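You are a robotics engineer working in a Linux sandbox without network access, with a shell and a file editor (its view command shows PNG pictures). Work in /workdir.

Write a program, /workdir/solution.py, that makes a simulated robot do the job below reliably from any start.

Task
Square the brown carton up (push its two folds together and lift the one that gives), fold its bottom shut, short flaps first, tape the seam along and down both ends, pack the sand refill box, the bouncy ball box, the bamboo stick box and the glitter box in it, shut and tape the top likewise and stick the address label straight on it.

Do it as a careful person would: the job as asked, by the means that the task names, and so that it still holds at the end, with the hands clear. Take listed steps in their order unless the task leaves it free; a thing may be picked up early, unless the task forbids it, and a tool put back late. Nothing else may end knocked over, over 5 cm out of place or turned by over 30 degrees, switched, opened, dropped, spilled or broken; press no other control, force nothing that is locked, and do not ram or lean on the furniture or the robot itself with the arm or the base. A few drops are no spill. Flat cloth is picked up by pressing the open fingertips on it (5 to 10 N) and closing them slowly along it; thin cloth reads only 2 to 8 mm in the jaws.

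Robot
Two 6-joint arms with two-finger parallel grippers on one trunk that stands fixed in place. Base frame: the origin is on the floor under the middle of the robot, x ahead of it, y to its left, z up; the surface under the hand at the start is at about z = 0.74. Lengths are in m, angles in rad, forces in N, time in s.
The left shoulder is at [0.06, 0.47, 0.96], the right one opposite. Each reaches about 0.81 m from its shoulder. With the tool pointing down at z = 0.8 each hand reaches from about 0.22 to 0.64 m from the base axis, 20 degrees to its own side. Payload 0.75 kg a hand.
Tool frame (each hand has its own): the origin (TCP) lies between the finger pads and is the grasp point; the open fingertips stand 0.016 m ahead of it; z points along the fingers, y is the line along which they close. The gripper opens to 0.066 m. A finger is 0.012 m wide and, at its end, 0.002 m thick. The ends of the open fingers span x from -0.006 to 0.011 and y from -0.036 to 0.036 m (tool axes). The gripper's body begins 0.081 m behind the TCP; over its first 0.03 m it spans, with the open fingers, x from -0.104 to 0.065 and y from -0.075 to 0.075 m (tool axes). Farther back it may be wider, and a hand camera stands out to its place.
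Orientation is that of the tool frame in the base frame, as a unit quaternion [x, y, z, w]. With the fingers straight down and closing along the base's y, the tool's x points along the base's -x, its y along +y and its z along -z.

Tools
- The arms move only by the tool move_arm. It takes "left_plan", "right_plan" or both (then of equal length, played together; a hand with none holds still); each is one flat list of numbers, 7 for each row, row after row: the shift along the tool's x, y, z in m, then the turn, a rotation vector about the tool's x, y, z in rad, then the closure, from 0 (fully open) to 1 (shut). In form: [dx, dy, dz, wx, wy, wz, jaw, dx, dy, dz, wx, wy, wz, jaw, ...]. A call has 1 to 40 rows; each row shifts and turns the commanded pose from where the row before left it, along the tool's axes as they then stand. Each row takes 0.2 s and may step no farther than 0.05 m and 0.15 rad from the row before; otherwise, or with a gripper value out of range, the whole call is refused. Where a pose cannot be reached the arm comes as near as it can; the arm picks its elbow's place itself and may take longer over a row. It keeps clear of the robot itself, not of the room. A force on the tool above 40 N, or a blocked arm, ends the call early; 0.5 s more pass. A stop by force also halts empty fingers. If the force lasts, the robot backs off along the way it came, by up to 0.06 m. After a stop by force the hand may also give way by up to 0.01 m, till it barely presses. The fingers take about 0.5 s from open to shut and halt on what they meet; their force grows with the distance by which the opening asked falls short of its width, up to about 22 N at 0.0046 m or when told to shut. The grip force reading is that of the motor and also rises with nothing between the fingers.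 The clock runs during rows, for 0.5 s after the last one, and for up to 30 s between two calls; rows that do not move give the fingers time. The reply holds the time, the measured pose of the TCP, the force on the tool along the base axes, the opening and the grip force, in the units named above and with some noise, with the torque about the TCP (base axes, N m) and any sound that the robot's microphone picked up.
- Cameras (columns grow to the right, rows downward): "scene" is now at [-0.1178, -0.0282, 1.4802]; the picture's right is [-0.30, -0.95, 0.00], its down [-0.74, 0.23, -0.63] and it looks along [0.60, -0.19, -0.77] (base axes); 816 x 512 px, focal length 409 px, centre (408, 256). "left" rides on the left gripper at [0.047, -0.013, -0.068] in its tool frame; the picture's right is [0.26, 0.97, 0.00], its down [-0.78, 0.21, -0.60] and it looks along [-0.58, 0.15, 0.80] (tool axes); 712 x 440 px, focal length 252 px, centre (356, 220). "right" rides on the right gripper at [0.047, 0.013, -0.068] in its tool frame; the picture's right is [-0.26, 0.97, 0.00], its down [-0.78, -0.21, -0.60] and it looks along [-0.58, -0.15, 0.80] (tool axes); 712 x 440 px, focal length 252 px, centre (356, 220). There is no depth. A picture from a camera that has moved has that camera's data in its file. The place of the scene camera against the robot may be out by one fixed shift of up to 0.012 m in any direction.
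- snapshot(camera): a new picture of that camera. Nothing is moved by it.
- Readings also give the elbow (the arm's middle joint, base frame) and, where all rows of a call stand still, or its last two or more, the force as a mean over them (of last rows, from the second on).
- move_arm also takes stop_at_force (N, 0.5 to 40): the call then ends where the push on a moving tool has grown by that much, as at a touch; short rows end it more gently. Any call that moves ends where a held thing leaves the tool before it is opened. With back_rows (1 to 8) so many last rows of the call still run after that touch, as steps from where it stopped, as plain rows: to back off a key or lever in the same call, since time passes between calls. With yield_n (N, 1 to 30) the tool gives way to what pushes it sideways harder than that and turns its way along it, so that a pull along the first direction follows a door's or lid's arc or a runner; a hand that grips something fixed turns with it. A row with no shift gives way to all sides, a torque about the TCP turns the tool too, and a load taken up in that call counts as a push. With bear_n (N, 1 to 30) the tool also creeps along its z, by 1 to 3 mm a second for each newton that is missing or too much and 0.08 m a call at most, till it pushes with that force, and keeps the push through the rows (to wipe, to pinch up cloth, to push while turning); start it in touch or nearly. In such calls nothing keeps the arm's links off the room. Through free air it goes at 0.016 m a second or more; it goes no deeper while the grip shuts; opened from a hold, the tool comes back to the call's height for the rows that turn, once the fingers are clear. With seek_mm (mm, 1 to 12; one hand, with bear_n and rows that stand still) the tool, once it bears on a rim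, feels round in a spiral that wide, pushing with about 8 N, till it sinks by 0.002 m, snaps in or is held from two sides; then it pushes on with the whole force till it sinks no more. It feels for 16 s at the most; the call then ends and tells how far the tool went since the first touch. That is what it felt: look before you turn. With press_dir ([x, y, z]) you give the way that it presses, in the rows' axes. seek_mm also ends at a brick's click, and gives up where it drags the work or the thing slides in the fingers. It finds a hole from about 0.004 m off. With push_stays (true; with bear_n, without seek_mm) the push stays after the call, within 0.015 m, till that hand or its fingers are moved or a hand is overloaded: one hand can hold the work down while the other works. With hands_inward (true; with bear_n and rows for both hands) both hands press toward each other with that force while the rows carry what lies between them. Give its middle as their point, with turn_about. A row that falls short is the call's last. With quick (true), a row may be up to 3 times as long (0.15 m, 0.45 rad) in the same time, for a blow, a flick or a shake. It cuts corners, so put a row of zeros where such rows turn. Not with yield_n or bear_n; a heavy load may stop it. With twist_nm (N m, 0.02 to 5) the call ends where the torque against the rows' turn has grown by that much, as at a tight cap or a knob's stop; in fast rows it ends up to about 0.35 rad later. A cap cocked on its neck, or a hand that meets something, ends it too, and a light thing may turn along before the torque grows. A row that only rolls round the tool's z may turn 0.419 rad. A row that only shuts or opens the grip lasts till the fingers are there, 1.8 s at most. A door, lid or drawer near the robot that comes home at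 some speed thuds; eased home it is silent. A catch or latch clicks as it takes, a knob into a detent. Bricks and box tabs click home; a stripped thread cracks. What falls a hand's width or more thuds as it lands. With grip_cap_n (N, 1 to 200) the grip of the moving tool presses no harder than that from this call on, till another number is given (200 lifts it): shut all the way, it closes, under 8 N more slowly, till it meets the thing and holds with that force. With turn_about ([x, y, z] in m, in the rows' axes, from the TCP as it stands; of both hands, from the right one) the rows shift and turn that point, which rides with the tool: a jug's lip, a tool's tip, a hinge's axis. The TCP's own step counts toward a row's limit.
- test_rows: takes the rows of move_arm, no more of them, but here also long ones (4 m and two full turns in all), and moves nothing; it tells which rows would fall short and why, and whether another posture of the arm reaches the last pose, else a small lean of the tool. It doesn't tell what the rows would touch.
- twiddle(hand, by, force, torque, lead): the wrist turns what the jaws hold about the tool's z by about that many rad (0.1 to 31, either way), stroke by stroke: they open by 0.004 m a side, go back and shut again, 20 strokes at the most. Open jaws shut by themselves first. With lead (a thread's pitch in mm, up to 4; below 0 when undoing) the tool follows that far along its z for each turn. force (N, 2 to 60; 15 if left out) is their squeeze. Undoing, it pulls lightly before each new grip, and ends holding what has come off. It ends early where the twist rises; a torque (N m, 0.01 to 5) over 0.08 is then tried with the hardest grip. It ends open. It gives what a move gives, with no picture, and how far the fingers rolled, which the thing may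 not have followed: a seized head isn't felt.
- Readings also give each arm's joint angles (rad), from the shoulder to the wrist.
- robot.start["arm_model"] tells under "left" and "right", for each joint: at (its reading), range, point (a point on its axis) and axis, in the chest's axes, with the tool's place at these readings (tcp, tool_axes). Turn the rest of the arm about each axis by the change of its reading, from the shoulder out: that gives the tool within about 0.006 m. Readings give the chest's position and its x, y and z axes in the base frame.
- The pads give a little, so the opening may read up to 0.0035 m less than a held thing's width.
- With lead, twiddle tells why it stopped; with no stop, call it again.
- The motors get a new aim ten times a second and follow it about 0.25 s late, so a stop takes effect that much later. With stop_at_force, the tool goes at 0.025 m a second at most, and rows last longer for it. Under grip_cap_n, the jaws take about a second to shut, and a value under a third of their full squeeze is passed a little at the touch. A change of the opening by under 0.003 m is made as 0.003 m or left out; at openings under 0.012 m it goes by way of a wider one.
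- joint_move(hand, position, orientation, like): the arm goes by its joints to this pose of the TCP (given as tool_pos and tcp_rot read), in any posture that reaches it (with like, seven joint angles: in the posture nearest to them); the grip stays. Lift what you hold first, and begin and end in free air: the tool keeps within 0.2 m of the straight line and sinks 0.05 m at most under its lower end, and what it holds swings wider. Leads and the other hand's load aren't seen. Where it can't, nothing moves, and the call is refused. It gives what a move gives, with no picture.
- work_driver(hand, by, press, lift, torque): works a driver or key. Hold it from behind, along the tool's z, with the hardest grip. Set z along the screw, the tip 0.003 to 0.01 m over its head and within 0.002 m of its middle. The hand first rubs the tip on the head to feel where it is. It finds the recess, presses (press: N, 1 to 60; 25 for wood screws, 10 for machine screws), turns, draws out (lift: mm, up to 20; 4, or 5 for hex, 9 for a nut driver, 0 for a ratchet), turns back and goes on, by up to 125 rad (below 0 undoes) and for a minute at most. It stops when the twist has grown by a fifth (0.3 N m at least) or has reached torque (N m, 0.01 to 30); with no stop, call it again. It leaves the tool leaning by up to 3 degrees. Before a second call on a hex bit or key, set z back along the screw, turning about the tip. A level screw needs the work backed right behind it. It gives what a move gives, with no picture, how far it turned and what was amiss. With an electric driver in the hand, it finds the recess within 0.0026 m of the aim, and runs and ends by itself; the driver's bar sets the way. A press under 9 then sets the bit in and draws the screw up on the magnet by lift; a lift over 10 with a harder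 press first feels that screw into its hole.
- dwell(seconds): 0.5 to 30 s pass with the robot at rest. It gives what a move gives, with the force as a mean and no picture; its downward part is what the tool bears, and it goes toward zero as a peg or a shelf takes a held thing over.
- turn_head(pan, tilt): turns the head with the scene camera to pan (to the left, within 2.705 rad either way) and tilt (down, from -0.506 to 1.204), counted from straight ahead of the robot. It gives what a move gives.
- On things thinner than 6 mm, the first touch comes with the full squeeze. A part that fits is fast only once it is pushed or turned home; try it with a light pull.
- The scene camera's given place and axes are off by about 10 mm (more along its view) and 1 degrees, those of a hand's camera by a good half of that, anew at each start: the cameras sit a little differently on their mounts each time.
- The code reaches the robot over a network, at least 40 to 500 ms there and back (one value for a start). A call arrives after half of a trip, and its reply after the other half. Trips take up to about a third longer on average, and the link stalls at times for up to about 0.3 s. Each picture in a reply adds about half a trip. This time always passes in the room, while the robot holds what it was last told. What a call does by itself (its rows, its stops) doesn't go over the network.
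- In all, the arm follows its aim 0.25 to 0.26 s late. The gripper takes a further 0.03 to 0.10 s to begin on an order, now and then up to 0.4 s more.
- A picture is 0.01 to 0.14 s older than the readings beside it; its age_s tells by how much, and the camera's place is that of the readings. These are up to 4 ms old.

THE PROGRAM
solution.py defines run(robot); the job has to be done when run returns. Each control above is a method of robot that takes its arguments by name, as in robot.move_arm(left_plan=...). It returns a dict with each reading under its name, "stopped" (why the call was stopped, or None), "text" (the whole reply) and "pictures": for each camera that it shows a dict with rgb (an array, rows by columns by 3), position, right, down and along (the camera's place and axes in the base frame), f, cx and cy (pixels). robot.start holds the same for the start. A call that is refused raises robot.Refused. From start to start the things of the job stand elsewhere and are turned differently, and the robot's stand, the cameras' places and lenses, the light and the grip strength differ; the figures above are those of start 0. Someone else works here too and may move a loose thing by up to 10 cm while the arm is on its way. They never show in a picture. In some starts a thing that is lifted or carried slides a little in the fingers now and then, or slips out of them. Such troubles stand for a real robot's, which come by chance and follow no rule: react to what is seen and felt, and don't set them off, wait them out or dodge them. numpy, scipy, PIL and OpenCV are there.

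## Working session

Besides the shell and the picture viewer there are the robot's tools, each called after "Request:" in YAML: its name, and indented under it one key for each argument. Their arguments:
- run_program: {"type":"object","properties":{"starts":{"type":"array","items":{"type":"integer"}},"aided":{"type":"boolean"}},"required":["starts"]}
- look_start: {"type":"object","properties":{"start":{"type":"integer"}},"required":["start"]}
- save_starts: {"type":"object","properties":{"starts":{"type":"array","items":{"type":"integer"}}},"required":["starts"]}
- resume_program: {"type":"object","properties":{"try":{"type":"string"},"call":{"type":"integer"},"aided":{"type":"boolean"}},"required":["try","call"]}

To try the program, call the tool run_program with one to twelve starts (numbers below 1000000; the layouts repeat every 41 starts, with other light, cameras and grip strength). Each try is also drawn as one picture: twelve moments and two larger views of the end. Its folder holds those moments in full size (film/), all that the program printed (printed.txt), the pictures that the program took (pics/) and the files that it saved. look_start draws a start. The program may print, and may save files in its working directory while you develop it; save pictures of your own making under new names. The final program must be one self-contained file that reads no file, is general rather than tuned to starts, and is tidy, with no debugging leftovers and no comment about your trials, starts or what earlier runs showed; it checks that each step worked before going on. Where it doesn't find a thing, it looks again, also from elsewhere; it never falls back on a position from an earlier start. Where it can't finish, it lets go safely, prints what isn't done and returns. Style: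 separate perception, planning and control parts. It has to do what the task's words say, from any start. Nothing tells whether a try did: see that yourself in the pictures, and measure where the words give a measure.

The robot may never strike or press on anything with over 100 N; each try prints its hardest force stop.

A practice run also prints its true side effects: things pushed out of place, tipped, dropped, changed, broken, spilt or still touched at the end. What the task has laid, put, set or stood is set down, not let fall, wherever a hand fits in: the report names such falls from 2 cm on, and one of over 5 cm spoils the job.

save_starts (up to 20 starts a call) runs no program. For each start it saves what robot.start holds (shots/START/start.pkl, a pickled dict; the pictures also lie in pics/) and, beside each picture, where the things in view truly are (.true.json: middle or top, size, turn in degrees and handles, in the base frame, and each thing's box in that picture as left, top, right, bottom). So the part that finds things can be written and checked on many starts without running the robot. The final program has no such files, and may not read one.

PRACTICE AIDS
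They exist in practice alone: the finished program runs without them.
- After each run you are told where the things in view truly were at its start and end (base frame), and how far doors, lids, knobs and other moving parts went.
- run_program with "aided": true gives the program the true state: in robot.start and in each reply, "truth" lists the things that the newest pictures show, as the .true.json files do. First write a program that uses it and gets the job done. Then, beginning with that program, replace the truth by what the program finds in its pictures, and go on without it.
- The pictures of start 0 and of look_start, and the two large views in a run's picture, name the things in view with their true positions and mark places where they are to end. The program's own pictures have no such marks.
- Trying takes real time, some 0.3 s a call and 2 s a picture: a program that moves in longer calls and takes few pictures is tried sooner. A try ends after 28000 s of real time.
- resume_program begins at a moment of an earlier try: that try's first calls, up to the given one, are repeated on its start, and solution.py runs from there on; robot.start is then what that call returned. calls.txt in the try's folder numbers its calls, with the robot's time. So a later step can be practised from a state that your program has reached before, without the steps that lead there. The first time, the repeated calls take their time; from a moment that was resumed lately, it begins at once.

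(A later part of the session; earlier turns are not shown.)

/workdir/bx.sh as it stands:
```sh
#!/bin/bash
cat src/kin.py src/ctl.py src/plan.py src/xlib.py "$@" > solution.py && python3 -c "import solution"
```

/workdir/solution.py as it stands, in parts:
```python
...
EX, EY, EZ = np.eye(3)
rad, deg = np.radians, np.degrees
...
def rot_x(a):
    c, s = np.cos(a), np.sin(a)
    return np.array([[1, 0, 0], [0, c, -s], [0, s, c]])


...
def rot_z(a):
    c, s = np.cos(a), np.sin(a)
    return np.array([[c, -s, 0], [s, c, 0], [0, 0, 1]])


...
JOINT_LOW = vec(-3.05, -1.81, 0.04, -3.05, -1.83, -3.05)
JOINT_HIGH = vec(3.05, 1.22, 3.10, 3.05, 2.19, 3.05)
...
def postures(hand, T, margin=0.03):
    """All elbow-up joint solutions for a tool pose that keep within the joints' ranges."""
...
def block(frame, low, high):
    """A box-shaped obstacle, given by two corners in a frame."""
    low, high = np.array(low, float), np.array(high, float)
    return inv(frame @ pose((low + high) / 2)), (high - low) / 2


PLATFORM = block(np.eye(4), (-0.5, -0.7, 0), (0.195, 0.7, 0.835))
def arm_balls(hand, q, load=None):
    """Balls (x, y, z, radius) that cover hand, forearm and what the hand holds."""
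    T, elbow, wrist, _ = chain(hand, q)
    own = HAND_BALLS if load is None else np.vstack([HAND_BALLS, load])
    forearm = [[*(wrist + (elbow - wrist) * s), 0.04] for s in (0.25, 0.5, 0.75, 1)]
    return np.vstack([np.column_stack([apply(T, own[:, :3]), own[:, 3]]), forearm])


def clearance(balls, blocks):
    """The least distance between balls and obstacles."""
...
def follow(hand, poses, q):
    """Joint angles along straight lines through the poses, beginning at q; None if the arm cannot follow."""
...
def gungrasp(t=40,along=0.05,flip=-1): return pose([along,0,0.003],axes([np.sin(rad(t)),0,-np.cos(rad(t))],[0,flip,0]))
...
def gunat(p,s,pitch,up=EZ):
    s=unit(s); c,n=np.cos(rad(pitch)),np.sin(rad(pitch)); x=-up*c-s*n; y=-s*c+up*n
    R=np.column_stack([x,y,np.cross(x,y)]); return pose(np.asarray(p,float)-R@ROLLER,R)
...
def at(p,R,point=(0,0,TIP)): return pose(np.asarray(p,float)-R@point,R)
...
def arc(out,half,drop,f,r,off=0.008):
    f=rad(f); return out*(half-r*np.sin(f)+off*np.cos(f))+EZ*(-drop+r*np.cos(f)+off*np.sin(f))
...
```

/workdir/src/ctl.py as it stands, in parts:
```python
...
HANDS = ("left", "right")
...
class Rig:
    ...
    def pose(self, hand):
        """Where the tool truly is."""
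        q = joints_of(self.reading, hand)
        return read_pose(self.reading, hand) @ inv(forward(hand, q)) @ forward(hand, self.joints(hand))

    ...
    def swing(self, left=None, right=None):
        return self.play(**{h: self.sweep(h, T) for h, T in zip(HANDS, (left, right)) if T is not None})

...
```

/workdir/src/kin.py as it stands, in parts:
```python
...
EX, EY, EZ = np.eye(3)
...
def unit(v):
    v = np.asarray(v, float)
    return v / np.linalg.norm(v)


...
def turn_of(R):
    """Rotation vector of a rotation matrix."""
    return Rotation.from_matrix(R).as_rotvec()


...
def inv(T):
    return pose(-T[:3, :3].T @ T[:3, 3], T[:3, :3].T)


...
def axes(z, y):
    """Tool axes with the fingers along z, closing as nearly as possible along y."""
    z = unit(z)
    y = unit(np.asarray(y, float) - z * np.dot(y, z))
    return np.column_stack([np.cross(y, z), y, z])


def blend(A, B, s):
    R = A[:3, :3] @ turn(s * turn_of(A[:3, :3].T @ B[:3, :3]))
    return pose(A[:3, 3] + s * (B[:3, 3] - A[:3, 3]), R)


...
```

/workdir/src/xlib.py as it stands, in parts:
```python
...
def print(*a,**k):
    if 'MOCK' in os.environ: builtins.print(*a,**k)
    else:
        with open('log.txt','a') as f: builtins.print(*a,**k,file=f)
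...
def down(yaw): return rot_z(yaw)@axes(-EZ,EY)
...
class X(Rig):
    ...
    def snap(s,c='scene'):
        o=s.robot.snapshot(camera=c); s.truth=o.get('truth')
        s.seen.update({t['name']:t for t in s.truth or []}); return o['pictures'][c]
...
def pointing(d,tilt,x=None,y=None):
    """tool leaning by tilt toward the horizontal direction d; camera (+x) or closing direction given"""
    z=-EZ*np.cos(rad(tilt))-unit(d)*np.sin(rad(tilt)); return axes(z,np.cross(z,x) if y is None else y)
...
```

View /workdir/runs/047_start12/film.png

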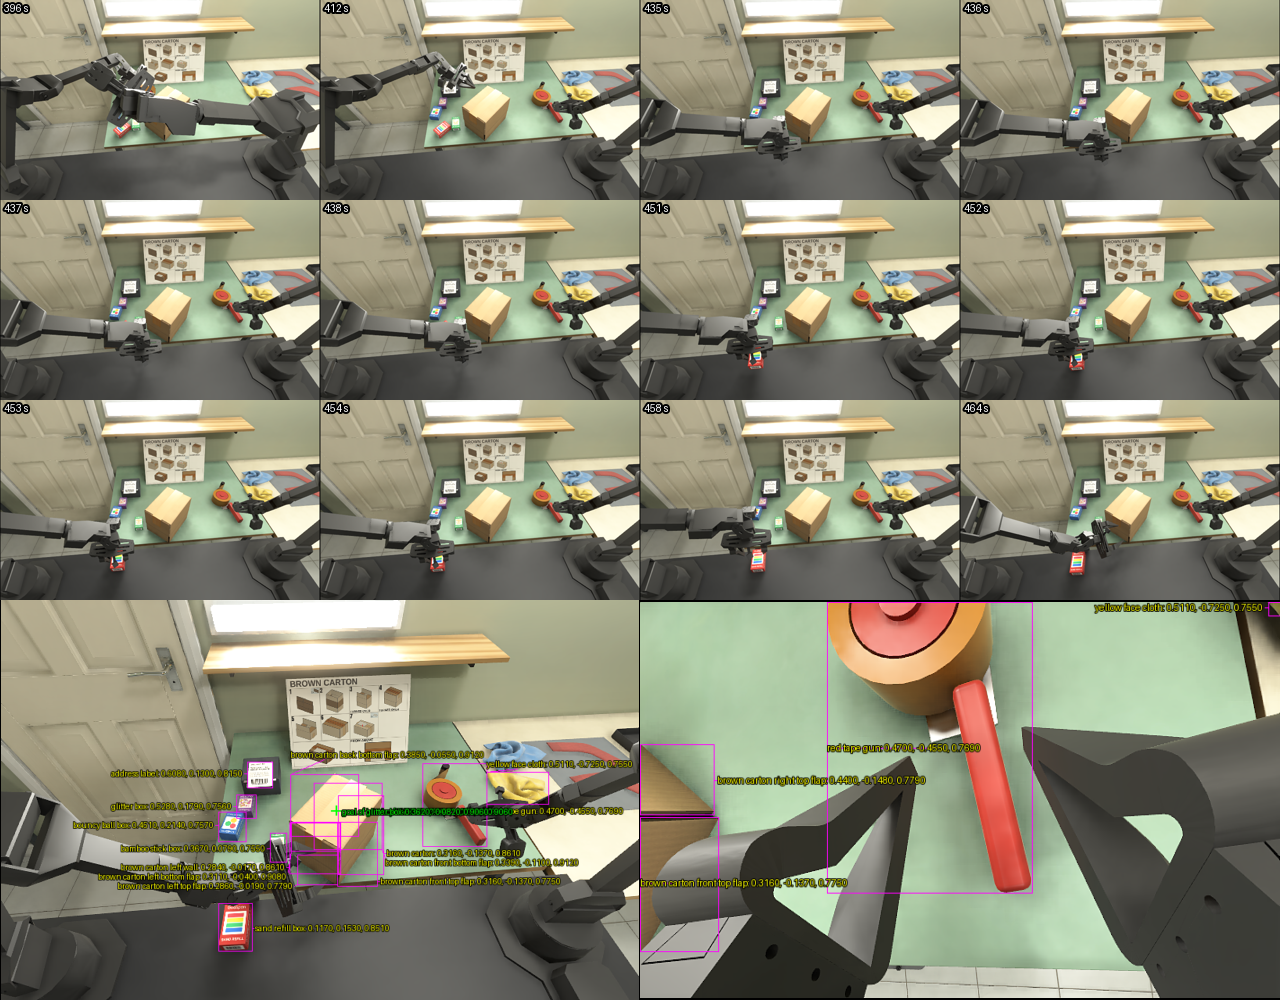

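```bash
cd /workdir && tail -5 runs/047_start12/calls.txt; cat > src/x26.py <<'EOF'
def run(robot):
    a=X(robot); rng=np.random.default_rng(0); out=[]
    def test(h,T):
        A=a.arms[h].command; via=pose([T[0,3],T[1,3],T[2,3]+0.15],T[:3,:3]); plan=[]
        for P in [via]+[blend(via,T,s) for s in np.linspace(0,1,31)[1:]]:
            st=inv(A)@P; plan+=[*st[:3,3],*turn_of(st[:3,:3]),0]; A=P
        return robot.test_rows(**{h+'_plan':[float(v) for v in plan]})
    for h,p,R in [('left',(0.1,0.1,0.81),down(0)),('left',(0.0,0.0,0.81),down(0)),('left',(-0.03,0.1,0.81),down(0)),('right',(0.03,0,0.81),down(np.pi/2)),('right',(0.03,0,0.81),down(-np.pi/2)),('right',(0.1,-0.25,0.81),down(0)),
        ('left',(0.2,0.1,0.75),down(0)),('left',(0.23,0.1,0.75),down(0)),
        ('left',(0.3,0.0,0.76),pointing(unit([-0.7,0.7,0]),68,x=EZ)),('left',(0.3,0.0,0.76),pointing(unit([-0.7,0.7,0]),68,x=-EZ)),('left',(0.2,0.0,0.76),pointing(unit([-0.2,1,0]),80,x=EZ)),('left',(0.2,0.0,0.76),pointing(unit([-0.2,1,0]),80,x=-EZ)),
        ('left',(0.15,0.0,0.76),pointing(unit([-0.2,1,0]),80,y=EZ))]:
        T=pose(p,R); o=test(h,T); print(h,p,{k:v for k,v in o.items() if k not in('pictures','truth') and not k.startswith(('left','right','chest','head'))})
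    robot.turn_head(pan=0,tilt=1.2); a.snap()
    a.swing(right=pose([0.25,-0.1,1.0],axes([-1,0.3,-0.1],[0.3,1,0]))) if 0 else None
EOF
./bx.sh src/x26.py
```

```text
321 457.8 s snapshot
322 458.0 s snapshot
323 460.8 s move_arm
324 462.3 s joint_move
325 463.7 s move_arm
```

Request:
run_program:
  starts: [12]
  aided: true

```text
start 12: the program ran to its end; ended at 3 s after 15 calls; force stops 0; side effects: none; picture: runs/048_start12/film.png
truly, at the start (base frame, m): brown carton middle [0.448, -0.09, 0.742], turned -90.0 degrees; sand refill box middle [0.334, 0.169, 0.758], turned -137.0 degrees; brown carton inside top [0.403, -0.09, 0.813], turned -90.0 degrees; bouncy ball box middle [0.451, 0.213, 0.757], turned 78.0 degrees; bamboo stick box middle [0.372, 0.082, 0.755], turned -92.0 degrees; glitter box middle [0.512, 0.047, 0.756], turned 73.0 degrees; address label middle [0.608, 0.13, 0.815], turned -90.0 degrees; brown carton back wall middle [0.448, -0.23, 0.751], turned to 178.0 degrees (shut 90.0, open 0.0); brown carton back bottom flap middle [0.362, -0.23, 0.751], turned to 0.0 degrees (shut 90.0, open 0.0); brown carton back top flap middle [0.534, -0.23, 0.751], turned to 0.0 degrees (shut 90.0, open 0.0); brown carton front bottom flap middle [0.362, -0.09, 0.742], turned to 0.0 degrees (shut 90.0, open 0.0); brown carton left wall middle [0.448, -0.06, 0.748], turned to 2.0 degrees (shut 90.0, open 0.0); brown carton left bottom flap middle [0.366, -0.06, 0.748], turned to 0.0 degrees (shut 90.0, open 0.0); brown carton front top flap middle [0.534, -0.09, 0.742], turned to 0.0 degrees (shut 90.0, open 0.0); brown carton left top flap middle [0.53, -0.06, 0.748], turned to 0.0 degrees (shut 90.0, open 0.0);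 red tape gun middle [0.472, -0.453, 0.769], turned 5.0 degrees
truly, at the end (base frame, m): brown carton middle [0.448, -0.09, 0.742], turned -90.0 degrees; sand refill box middle [0.334, 0.169, 0.758], turned -137.0 degrees; brown carton inside top [0.403, -0.09, 0.813], turned -90.0 degrees; bouncy ball box middle [0.451, 0.213, 0.757], turned 78.0 degrees; bamboo stick box middle [0.372, 0.082, 0.755], turned -92.0 degrees; glitter box middle [0.512, 0.047, 0.756], turned 73.0 degrees; address label middle [0.608, 0.13, 0.815], turned -90.0 degrees; brown carton back wall middle [0.448, -0.23, 0.751], turned to 178.0 degrees (shut 90.0, open 0.0); brown carton back bottom flap middle [0.362, -0.23, 0.751], turned to 0.0 degrees (shut 90.0, open 0.0); brown carton back top flap middle [0.534, -0.23, 0.751], turned to 0.0 degrees (shut 90.0, open 0.0); brown carton front bottom flap middle [0.362, -0.09, 0.742], turned to 0.0 degrees (shut 90.0, open 0.0); brown carton left wall middle [0.448, -0.06, 0.748], turned to 2.0 degrees (shut 90.0, open 0.0); brown carton left bottom flap middle [0.366, -0.06, 0.748], turned to 0.0 degrees (shut 90.0, open 0.0); brown carton front top flap middle [0.534, -0.09, 0.742], turned to 0.0 degrees (shut 90.0, open 0.0); brown carton left top flap middle [0.53, -0.06, 0.748], turned to 0.0 degrees (shut 90.0, open 0.0); red tape gun middle [0.472, -0.453, 0.769], turned 5.0 degrees
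truly, parts that move: brown carton back wall turns from 90 (shut) to 0 (open) degrees: 178 at the start, 178 to 178 on the way, 178 at the end; brown carton back bottom flap turns from 90 (shut) to 0 (open) degrees: 0 at the start, 0 to 0 on the way, 0 at the end; brown carton back top flap turns from 90 (shut) to 0 (open) degrees: 0 at the start, 0 to 0 on the way, 0 at the end; brown carton front bottom flap turns from 90 (shut) to 0 (open) degrees: 0 at the start, 0 to 0 on the way, 0 at the end; brown carton left wall turns from 90 (shut) to 0 (open) degrees: 2 at the start, 2 to 2 on the way, 2 at the end; brown carton left bottom flap turns from 90 (shut) to 0 (open) degrees: 0 at the start, 0 to 0 on the way, 0 at the end; brown carton front top flap turns from 90 (shut) to 0 (open) degrees: 0 at the start, 0 to 0 on the way, 0 at the end; brown carton left top flap turns from 90 (shut) to 0 (open) degrees: 0 at the start, 0 to 0 on the way, 0 at the end
```

```bash
cd /workdir && cut -c1-420 runs/048*/log.txt; ls runs/048*/pics
```

```text
left (0.1, 0.1, 0.81) {'stopped': None, 'text': "left hand would fall short: row 25, 26, 27, 28, 29, 30, 31 (row 25: the arm would meet the robot's body; short by 0.008 m and 0.0 rad; no clear posture reaches the last pose from here)"}
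left (0.0, 0.0, 0.81) {'stopped': None, 'text': "left hand would fall short: row 25, 26, 27, 28, 29, 30, 31 (row 25: the arm would meet the robot's body; short by 0.007 m and 0.0 rad; no clear posture reaches the last pose from here)"}
left (-0.03, 0.1, 0.81) {'stopped': None, 'text': "left hand would fall short: row 24, 25, 26, 27, 28, 29, 30, 31 (row 24: the arm would meet the robot's body; short by 0.004 m and 0.0 rad; no clear posture reaches the last pose from here)"}
right (0.03, 0, 0.81) {'stopped': None, 'text': "right hand would fall short: row 24, 25, 26, 27, 28, 29, 30, 31 (row 24: the arm would meet the robot's body; short by 0.003 m and 0.0 rad; no clear posture reaches the last pose from here)"}
right (0.03, 0, 0.81) {'stopped': None, 'text': 'right hand would fall short: row 1, 2, 3, 4, 5, 6, 7, 8, 9, 10, 11, 12, 13, 14, 15, 16, 17, 18, 19, 20, 21, 22, 23, 24, 25, 26, 27, 28, 29, 30, 31 (row 1: joint 6 at its end (1 is at the shoulder); short by 0.027 m and 0.105 rad; no clear posture reaches the last pose from here)'}
right (0.1, -0.25, 0.81) {'stopped': None, 'text': "right hand would fall short: row 24, 25, 26, 27, 28, 29, 30, 31 (row 24: the arm would meet the robot's body; short by 0.005 m and 0.0 rad; no clear posture reaches the last pose from here)"}
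left (0.2, 0.1, 0.75) {'stopped': None, 'text': "left hand would fall short: row 25, 26, 27, 28, 29, 30, 31 (row 25: the arm would meet the robot's body; short by 0.006 m and 0.0 rad; no clear posture reaches the last pose from here; it does with the tool turned by [0.0, 0.262, 0.0] rad about the base axes)"}
left (0.23, 0.1, 0.75) {'stopped': None, 'text': "left hand would fall short: row 31 (row 31: the arm would meet the robot's body; short by 0.009 m and 0.0 rad; no clear posture reaches the last pose from here; it does with the tool turned by [-0.192, 0.192, 0.0] rad about the base axes)"}
left (0.3, 0.0, 0.76) {'stopped': None, 'text': 'left hand would fall short: row 1, 2, 3, 4, 5, 6, 7, 8, 9, 10, 11, 12, 13, 14, 15, 16, 17, 18, 19, 20, 21, 22, 23, 24, 25, 26, 27, 28, 29, 30, 31 (row 1: joint 4 at its end (1 is at the shoulder); short by 0.032 m and 0.489 rad; no clear posture reaches the last pose from here; it does with the tool turned by [-0.07, 0.07, -0.244] rad about the base axes)'}
left (0.3, 0.0, 0.76) {'stopped': None, 'text': "left hand would fall short: row 25, 26, 27, 28, 29, 30, 31 (row 25: the arm would meet the robot's body; short by 0.007 m and 0.0 rad; no clear posture reaches the last pose from here; it does with the tool turned by [-0.07, 0.07, -0.244] rad about the base axes)"}
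left (0.2, 0.0, 0.76) {'stopped': None, 'text': "left hand would fall short: row 1, 2, 3, 4, 5, 6, 7, 8, 9, 10, 11, 12, 13, 14, 15, 16, 17, 18, 19, 20, 21, 22, 23, 24, 25, 26, 27, 28, 29, 30, 31 (row 1: the arm would meet the robot's body; short by 0.009 m and 0.087 rad; no clear posture reaches the last pose from here)"}
left (0.2, 0.0, 0.76) {'stopped': None, 'text': "left hand would fall short: row 1, 2, 3, 4, 5, 6, 7, 8, 9, 10, 11, 12, 13, 14, 15, 16, 17, 18, 19, 20, 21, 22, 23, 24, 25, 26, 27, 28, 29, 30, 31 (row 1: the arm can't take that pose from this posture; short by 0.077 m and 0.698 rad; no clear posture reaches the last pose from here)"}
left (0.15, 0.0, 0.76) {'stopped': None, 'text': 'left hand would fall short: row 2, 3, 4, 5, 6, 7, 8, 9, 10, 11, 12, 13, 14, 15, 16, 17, 18, 19, 20, 21, 22, 23, 24, 25, 26, 27, 28, 29, 30, 31 (row 2: joint 4 at its end (1 is at the shoulder); short by 0.005 m and 0.035 rad; no clear posture reaches the last pose from here)'}
000_left.json
000_left.png
000_right.json
000_right.png
000_scene.json
000_scene.png
015_scene.json
015_scene.png
```

```bash
cd /workdir && cat runs/048_start12/pics/015_scene.json; cat runs/048_start12/pics/000_scene.json
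```

```text
{"position": [-0.141, -0.0001, 1.4551], "right": [-0.0021, -1.0, 0.0], "down": [-0.9311, 0.002, -0.3648], "along": [0.3648, -0.0008, -0.9311], "f": 392.0, "cx": 408.0, "cy": 256.0, "age_s": 0.035}{"position": [-0.1106, -0.0086, 1.4845], "right": [-0.089, -0.996, 0.0], "down": [-0.7417, 0.0663, -0.6675], "along": [0.6648, -0.0594, -0.7446], "f": 392.0, "cx": 408.0, "cy": 256.0, "age_s": 0.029}
```

View /workdir/runs/048_start12/pics/015_scene.png

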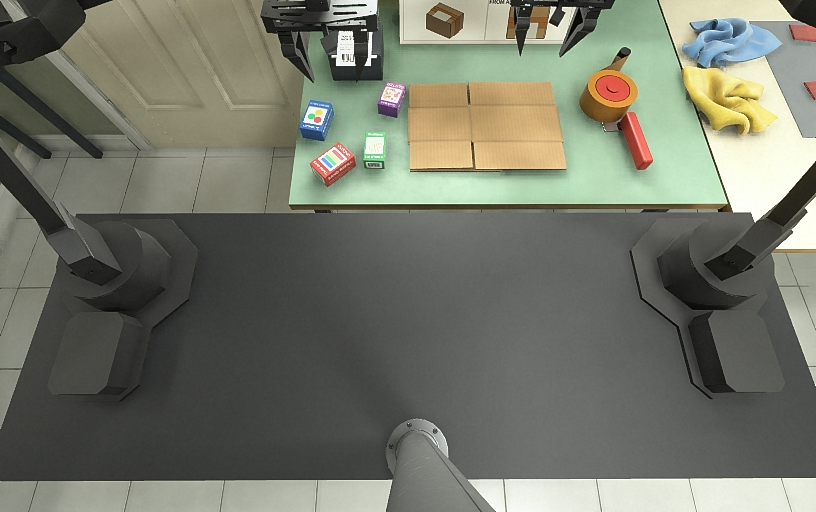

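```bash
cd /workdir
cat > an14.py <<'EOF'
import numpy as np,itertools,sys
from solution import *
import builtins; print=builtins.print
BL=[PLATFORM,block(np.eye(4),(0.2,-1,0),(1,1,0.725))]
def rate(h,ways):
    best=(-9,0,0)
    for way in ways:
      for q in postures(h,way[0]):
        w=follow(h,way,q)
        if w:
            w=np.array(w); e=min((w-JOINT_LOW).min(),(JOINT_HIGH-w).min(),np.abs(w[:,4]).min()-0.15); c=min(clearance(arm_balls(h,q),BL) for q in w[::2])
            best=max(best,(min(e/0.2,(w[:,2].min()-0.55)/0.4,c/0.025),e,w[:,2].min(),c))
    return best
H=gungrasp()
def stages(cx,cy,psi,zr,p1=64):
    S=pose([cx,cy,zr],rot_z(rad(psi))); out={}
    for h,o in (('left',EX),('right',-EX)):
        out['short'+h[0]]=rate(h,[[S@at(arc(o,0.1,0.0035,f,r,0.008),pointing(o,35,x=-o)) for f,r in((-25,0.048),(45,0.045),(90,0.04),(125,0.03))]])
    out['pinch']=rate('left',[[S@pose([0,-0.07175,0],rot_x(-rad(g)))@pose([0.078,0,0.047],pointing(EX,t,x=s*EX)) for g in ((0,36,72) if zr>0.9 else (-78,-40,0,36,72))] for s in(1,-1) for t in (68,)])
    out['shold']=rate('right',[[S@at([0,0.03,z],pointing(EY,3,x=-EY)) for z in(0.09,-0.015)]])
    out['hold2']=rate('left',[[S@at([0.02,-0.054,z],pointing(d,t,x=-d)) for z in (0.04,-0.01)] for d,t in((unit([0.5,-1,0]),52),)])
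    out['tape']=rate('right',[[S@gunat([x,0,z],EX,p)@H for x,z,p in((-0.135,-0.05,-55),(-0.105,-0.05,-55),(-0.105,0.0,-55),(-0.11,0.02,-15),(-0.1,0,0),(0,0,10),(0.1,0,25),(0.11,0.02,48),(0.128,0,p1),(0.10,-0.05,p1),(0.16,-0.04,40),(0.17,0.07,30))]])
    return out
if __name__=='__main__':
  for psi in (105,120,135):
    for cx in (0.35,0.39,0.43):
      for cy in (-0.04,-0.09,-0.14):
        A,B=stages(cx,cy,psi,0.9115),stages(cx,cy,psi,0.848)
        print(psi,cx,cy,' '.join('%s %4.1f/%4.1f'%(k,A[k][0],B[k][0]) for k in A),np.round(B['tape'][1:],2))
EOF
timeout 500 python3 an14.py
```

```text
105 0.35 -0.04 shortl  1.7/ 1.0 shortr  2.8/ 3.0 pinch  1.9/ 0.9 shold  1.2/ 1.7 hold2 -0.4/ 0.1 tape -9.0/-9.0 [0 0]
105 0.35 -0.09 shortl  1.9/ 1.2 shortr  3.1/ 3.3 pinch  1.4/ 0.9 shold  1.9/ 2.3 hold2 -9.0/-9.0 tape -9.0/-9.0 [0 0]
105 0.35 -0.14 shortl  1.4/ 1.5 shortr  3.3/ 3.6 pinch  0.9/ 0.9 shold  2.4/ 2.8 hold2 -9.0/-9.0 tape -9.0/-9.0 [0 0]
105 0.39 -0.04 shortl  2.1/ 1.3 shortr  2.4/ 2.6 pinch  1.9/ 1.3 shold  0.8/ 1.4 hold2 -9.0/-9.0 tape -9.0/-9.0 [0 0]
105 0.39 -0.09 shortl  2.2/ 1.5 shortr  2.7/ 2.9 pinch  1.4/ 1.0 shold  1.6/ 2.0 hold2 -9.0/-9.0 tape -9.0/-9.0 [0 0]
105 0.39 -0.14 shortl  1.6/ 1.8 shortr  2.9/ 3.2 pinch  0.9/ 0.6 shold  2.1/ 2.4 hold2 -9.0/-9.0 tape -9.0/-9.0 [0 0]
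105 0.43 -0.04 shortl  2.4/ 1.7 shortr  2.0/ 2.2 pinch  1.9/ 0.8 shold  0.2/ 0.9 hold2 -9.0/-9.0 tape -9.0/-9.0 [0 0]
105 0.43 -0.09 shortl  1.8/ 2.0 shortr  2.3/ 2.5 pinch  1.4/ 0.5 shold  1.1/ 1.6 hold2 -9.0/-9.0 tape -9.0/-9.0 [0 0]
105 0.43 -0.14 shortl  1.2/ 1.4 shortr  2.5/ 2.7 pinch  0.9/-9.0 shold  1.7/ 2.1 hold2 -9.0/-9.0 tape -9.0/-9.0 [0 0]
120 0.35 -0.04 shortl -9.0/-9.0 shortr  2.2/ 2.4 pinch  1.3/ 0.2 shold  1.4/ 1.8 hold2  1.4/ 1.6 tape -9.0/-9.0 [0 0]
120 0.35 -0.09 shortl -9.0/ 0.2 shortr  2.5/ 2.7 pinch  1.0/ 0.2 shold  1.7/ 1.7 hold2  0.7/ 0.9 tape -9.0/-9.0 [0 0]
120 0.35 -0.14 shortl  0.4/ 0.6 shortr  2.6/ 2.9 pinch  0.6/ 0.2 shold  1.4/ 1.4 hold2 -9.0/-0.2 tape -9.0/-0.1 [0.1  0.52 0.03]
120 0.39 -0.04 shortl  0.2/ 0.4 shortr  1.7/ 1.9 pinch  1.2/ 0.5 shold  0.9/ 1.5 hold2  0.7/ 0.9 tape -9.0/-9.0 [0 0]
120 0.39 -0.09 shortl -9.0/-9.0 shortr  2.0/ 2.2 pinch  0.9/ 0.5 shold  1.4/ 1.4 hold2 -9.0/ 0.0 tape -9.0/-9.0 [0 0]
120 0.39 -0.14 shortl -9.0/-9.0 shortr  2.2/ 2.4 pinch  0.4/ 0.5 shold  1.0/ 1.0 hold2 -9.0/-9.0 tape -9.0/-0.0 [0.11 0.55 0.03]
120 0.43 -0.04 shortl  0.8/ 0.9 shortr  1.0/ 1.3 pinch  1.2/ 1.5 shold  0.3/ 1.0 hold2 -9.0/-0.1 tape -9.0/-9.0 [0 0]
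120 0.43 -0.09 shortl  0.2/ 0.3 shortr  1.3/ 1.6 pinch  0.7/ 1.5 shold  1.0/ 1.0 hold2 -9.0/-9.0 tape -9.0/-9.0 [0 0]
120 0.43 -0.14 shortl -9.0/-9.0 shortr  1.6/ 1.8 pinch  0.2/ 1.0 shold  0.7/ 0.7 hold2 -9.0/-9.0 tape -9.0/-0.1 [0.1  0.52 0.03]
135 0.35 -0.04 shortl  1.8/ 1.0 shortr  1.1/ 1.5 pinch  1.2/-0.3 shold  0.6/ 0.6 hold2  2.3/ 2.4 tape -9.0/-9.0 [0 0]
135 0.35 -0.09 shortl  2.2/ 1.5 shortr  1.5/ 1.8 pinch  1.2/-0.3 shold  0.3/ 0.3 hold2  1.8/ 2.0 tape  0.8/ 1.0 [0.2  0.97 0.05]
135 0.35 -0.14 shortl  1.8/ 1.9 shortr  1.8/ 2.1 pinch  1.2/-0.3 shold -9.0/-9.0 hold2  1.2/ 1.4 tape  1.6/ 1.0 [0.19 1.33 0.03]
135 0.39 -0.04 shortl  1.7/ 0.9 shortr  0.2/ 0.7 pinch  1.3/ 0.2 shold  0.2/ 0.3 hold2  1.8/ 2.0 tape -9.0/-9.0 [0 0]
135 0.39 -0.09 shortl  2.2/ 1.5 shortr  0.8/ 1.2 pinch  1.2/ 0.2 shold -9.0/-9.0 hold2  1.3/ 1.5 tape  0.8/ 1.1 [0.22 1.02 0.05]
135 0.39 -0.14 shortl  1.5/ 1.7 shortr  1.2/ 1.5 pinch  1.0/ 0.2 shold -9.0/-9.0 hold2  0.5/ 0.8 tape  1.6/ 1.0 [0.2  1.3  0.03]
135 0.43 -0.04 shortl  1.4/ 1.0 shortr -9.0/-9.0 pinch  1.0/ 0.3 shold -9.0/-9.0 hold2  1.3/ 1.5 tape -9.0/-0.3 [0.05 0.43 0.03]
135 0.43 -0.09 shortl  1.6/ 1.5 shortr -9.0/ 0.2 pinch  0.8/ 0.3 shold -9.0/-9.0 hold2  0.6/ 0.9 tape  0.8/ 1.2 [0.24 1.04 0.05]
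135 0.43 -0.14 shortl  1.2/ 1.4 shortr  0.2/ 0.7 pinch  0.7/ 0.3 shold -9.0/-9.0 hold2 -9.0/-9.0 tape  1.1/ 1.0 [0.21 1.02 0.03]
```

```bash
cd /workdir && cat > an15.py <<'EOF'
from an14 import *
def flipway(h,A0,A1,way,fl,b0,b1,dyaw,zt=0.905):
    sd={'left':1,'right':-1}[h]
    def hold(s,out):
        F=blend(A0,A1,np.clip((s-0.15)/0.7,0,1)); F[2,3]=np.interp(s,[0,0.15,0.4,0.6,0.85,1],[A0[2,3],A0[2,3]+0.04,zt,zt,A1[2,3]+0.04,A1[2,3]])
        F=F@pose(R=rot_z(rad(dyaw)*np.interp(s,[0.03,0.3,0.7,0.97],[0,1,1,0]))@rot_x(way*np.pi*np.clip((s-0.1)/0.8,0,1)))
        b=rad(np.interp(s,[0.1,0.9],[b0,-b1])); z=-sd*EX*np.cos(b)-EZ*np.sin(b)
        return F@at([sd*(0.1035+out),0,0],axes(z,fl*EY))
    return [hold(0,0.03)]+[hold(s,-0.005) for s in np.linspace(0,1,21)]+[hold(1,0.03)]
if __name__=='__main__':
  for cx,cy,psi in ((0.40,-0.11,133),):
    for psi2,c2 in ((133,(cx,cy)),(105,(cx,cy)),(90,(cx,-0.09))):
        A0=pose([cx,cy,0.828],rot_z(rad(psi))); A1=pose([*c2,0.831],rot_z(rad(psi2)))
        for dyaw in (0,-20):
          for way in (1,-1):
            o=''
            for h in HANDS:
                r=max((rate(h,[flipway(h,A0,A1,way,fl,b0,b1,dyaw)]),fl,b0,b1) for fl in(1,-1) for b0 in (22,35,48) for b1 in (22,35,48))
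                o+=' %s %s fl%d b%d/%d'%(h[0],np.round(r[0],2),*r[1:])
            print(psi2,dyaw,way,o)
EOF
timeout 550 python3 an15.py
```

```text
133 0 1  l [0.39 0.12 1.7  0.01] fl-1 b35/48 r [-9  0  0] fl1 b48/48
133 0 -1  l [0.28 0.11 1.7  0.01] fl1 b48/35 r [-9  0  0] fl1 b48/48
133 -20 1  l [0.48 0.1  1.71 0.02] fl-1 b35/48 r [1.22 0.31 1.04 0.1 ] fl1 b48/48
133 -20 -1  l [0.28 0.09 1.71 0.01] fl1 b48/35 r [1.22 0.31 1.04 0.1 ] fl-1 b48/48
105 0 1  l [-9  0  0] fl1 b48/48 r [0.5  0.1  0.76 0.1 ] fl1 b35/48
105 0 -1  l [0.92 0.18 1.85 0.02] fl-1 b35/22 r [1.22 0.31 1.04 0.1 ] fl-1 b48/35
105 -20 1  l [-9  0  0] fl1 b48/48 r [1.22 0.31 1.04 0.1 ] fl1 b48/48
105 -20 -1  l [0.55 0.11 1.68 0.02] fl-1 b35/22 r [1.22 0.31 1.04 0.1 ] fl-1 b48/48
90 0 1  l [-9  0  0] fl1 b48/48 r [0.65 0.14 0.81 0.1 ] fl1 b35/48
90 0 -1  l [0.92 0.18 1.72 0.02] fl-1 b35/22 r [1.22 0.31 1.04 0.1 ] fl-1 b48/48
90 -20 1  l [-9  0  0] fl1 b48/48 r [1.22 0.31 1.04 0.09] fl1 b48/48
90 -20 -1  l [0.55 0.11 1.42 0.02] fl-1 b35/22 r [1.22 0.31 1.04 0.1 ] fl-1 b48/48
```

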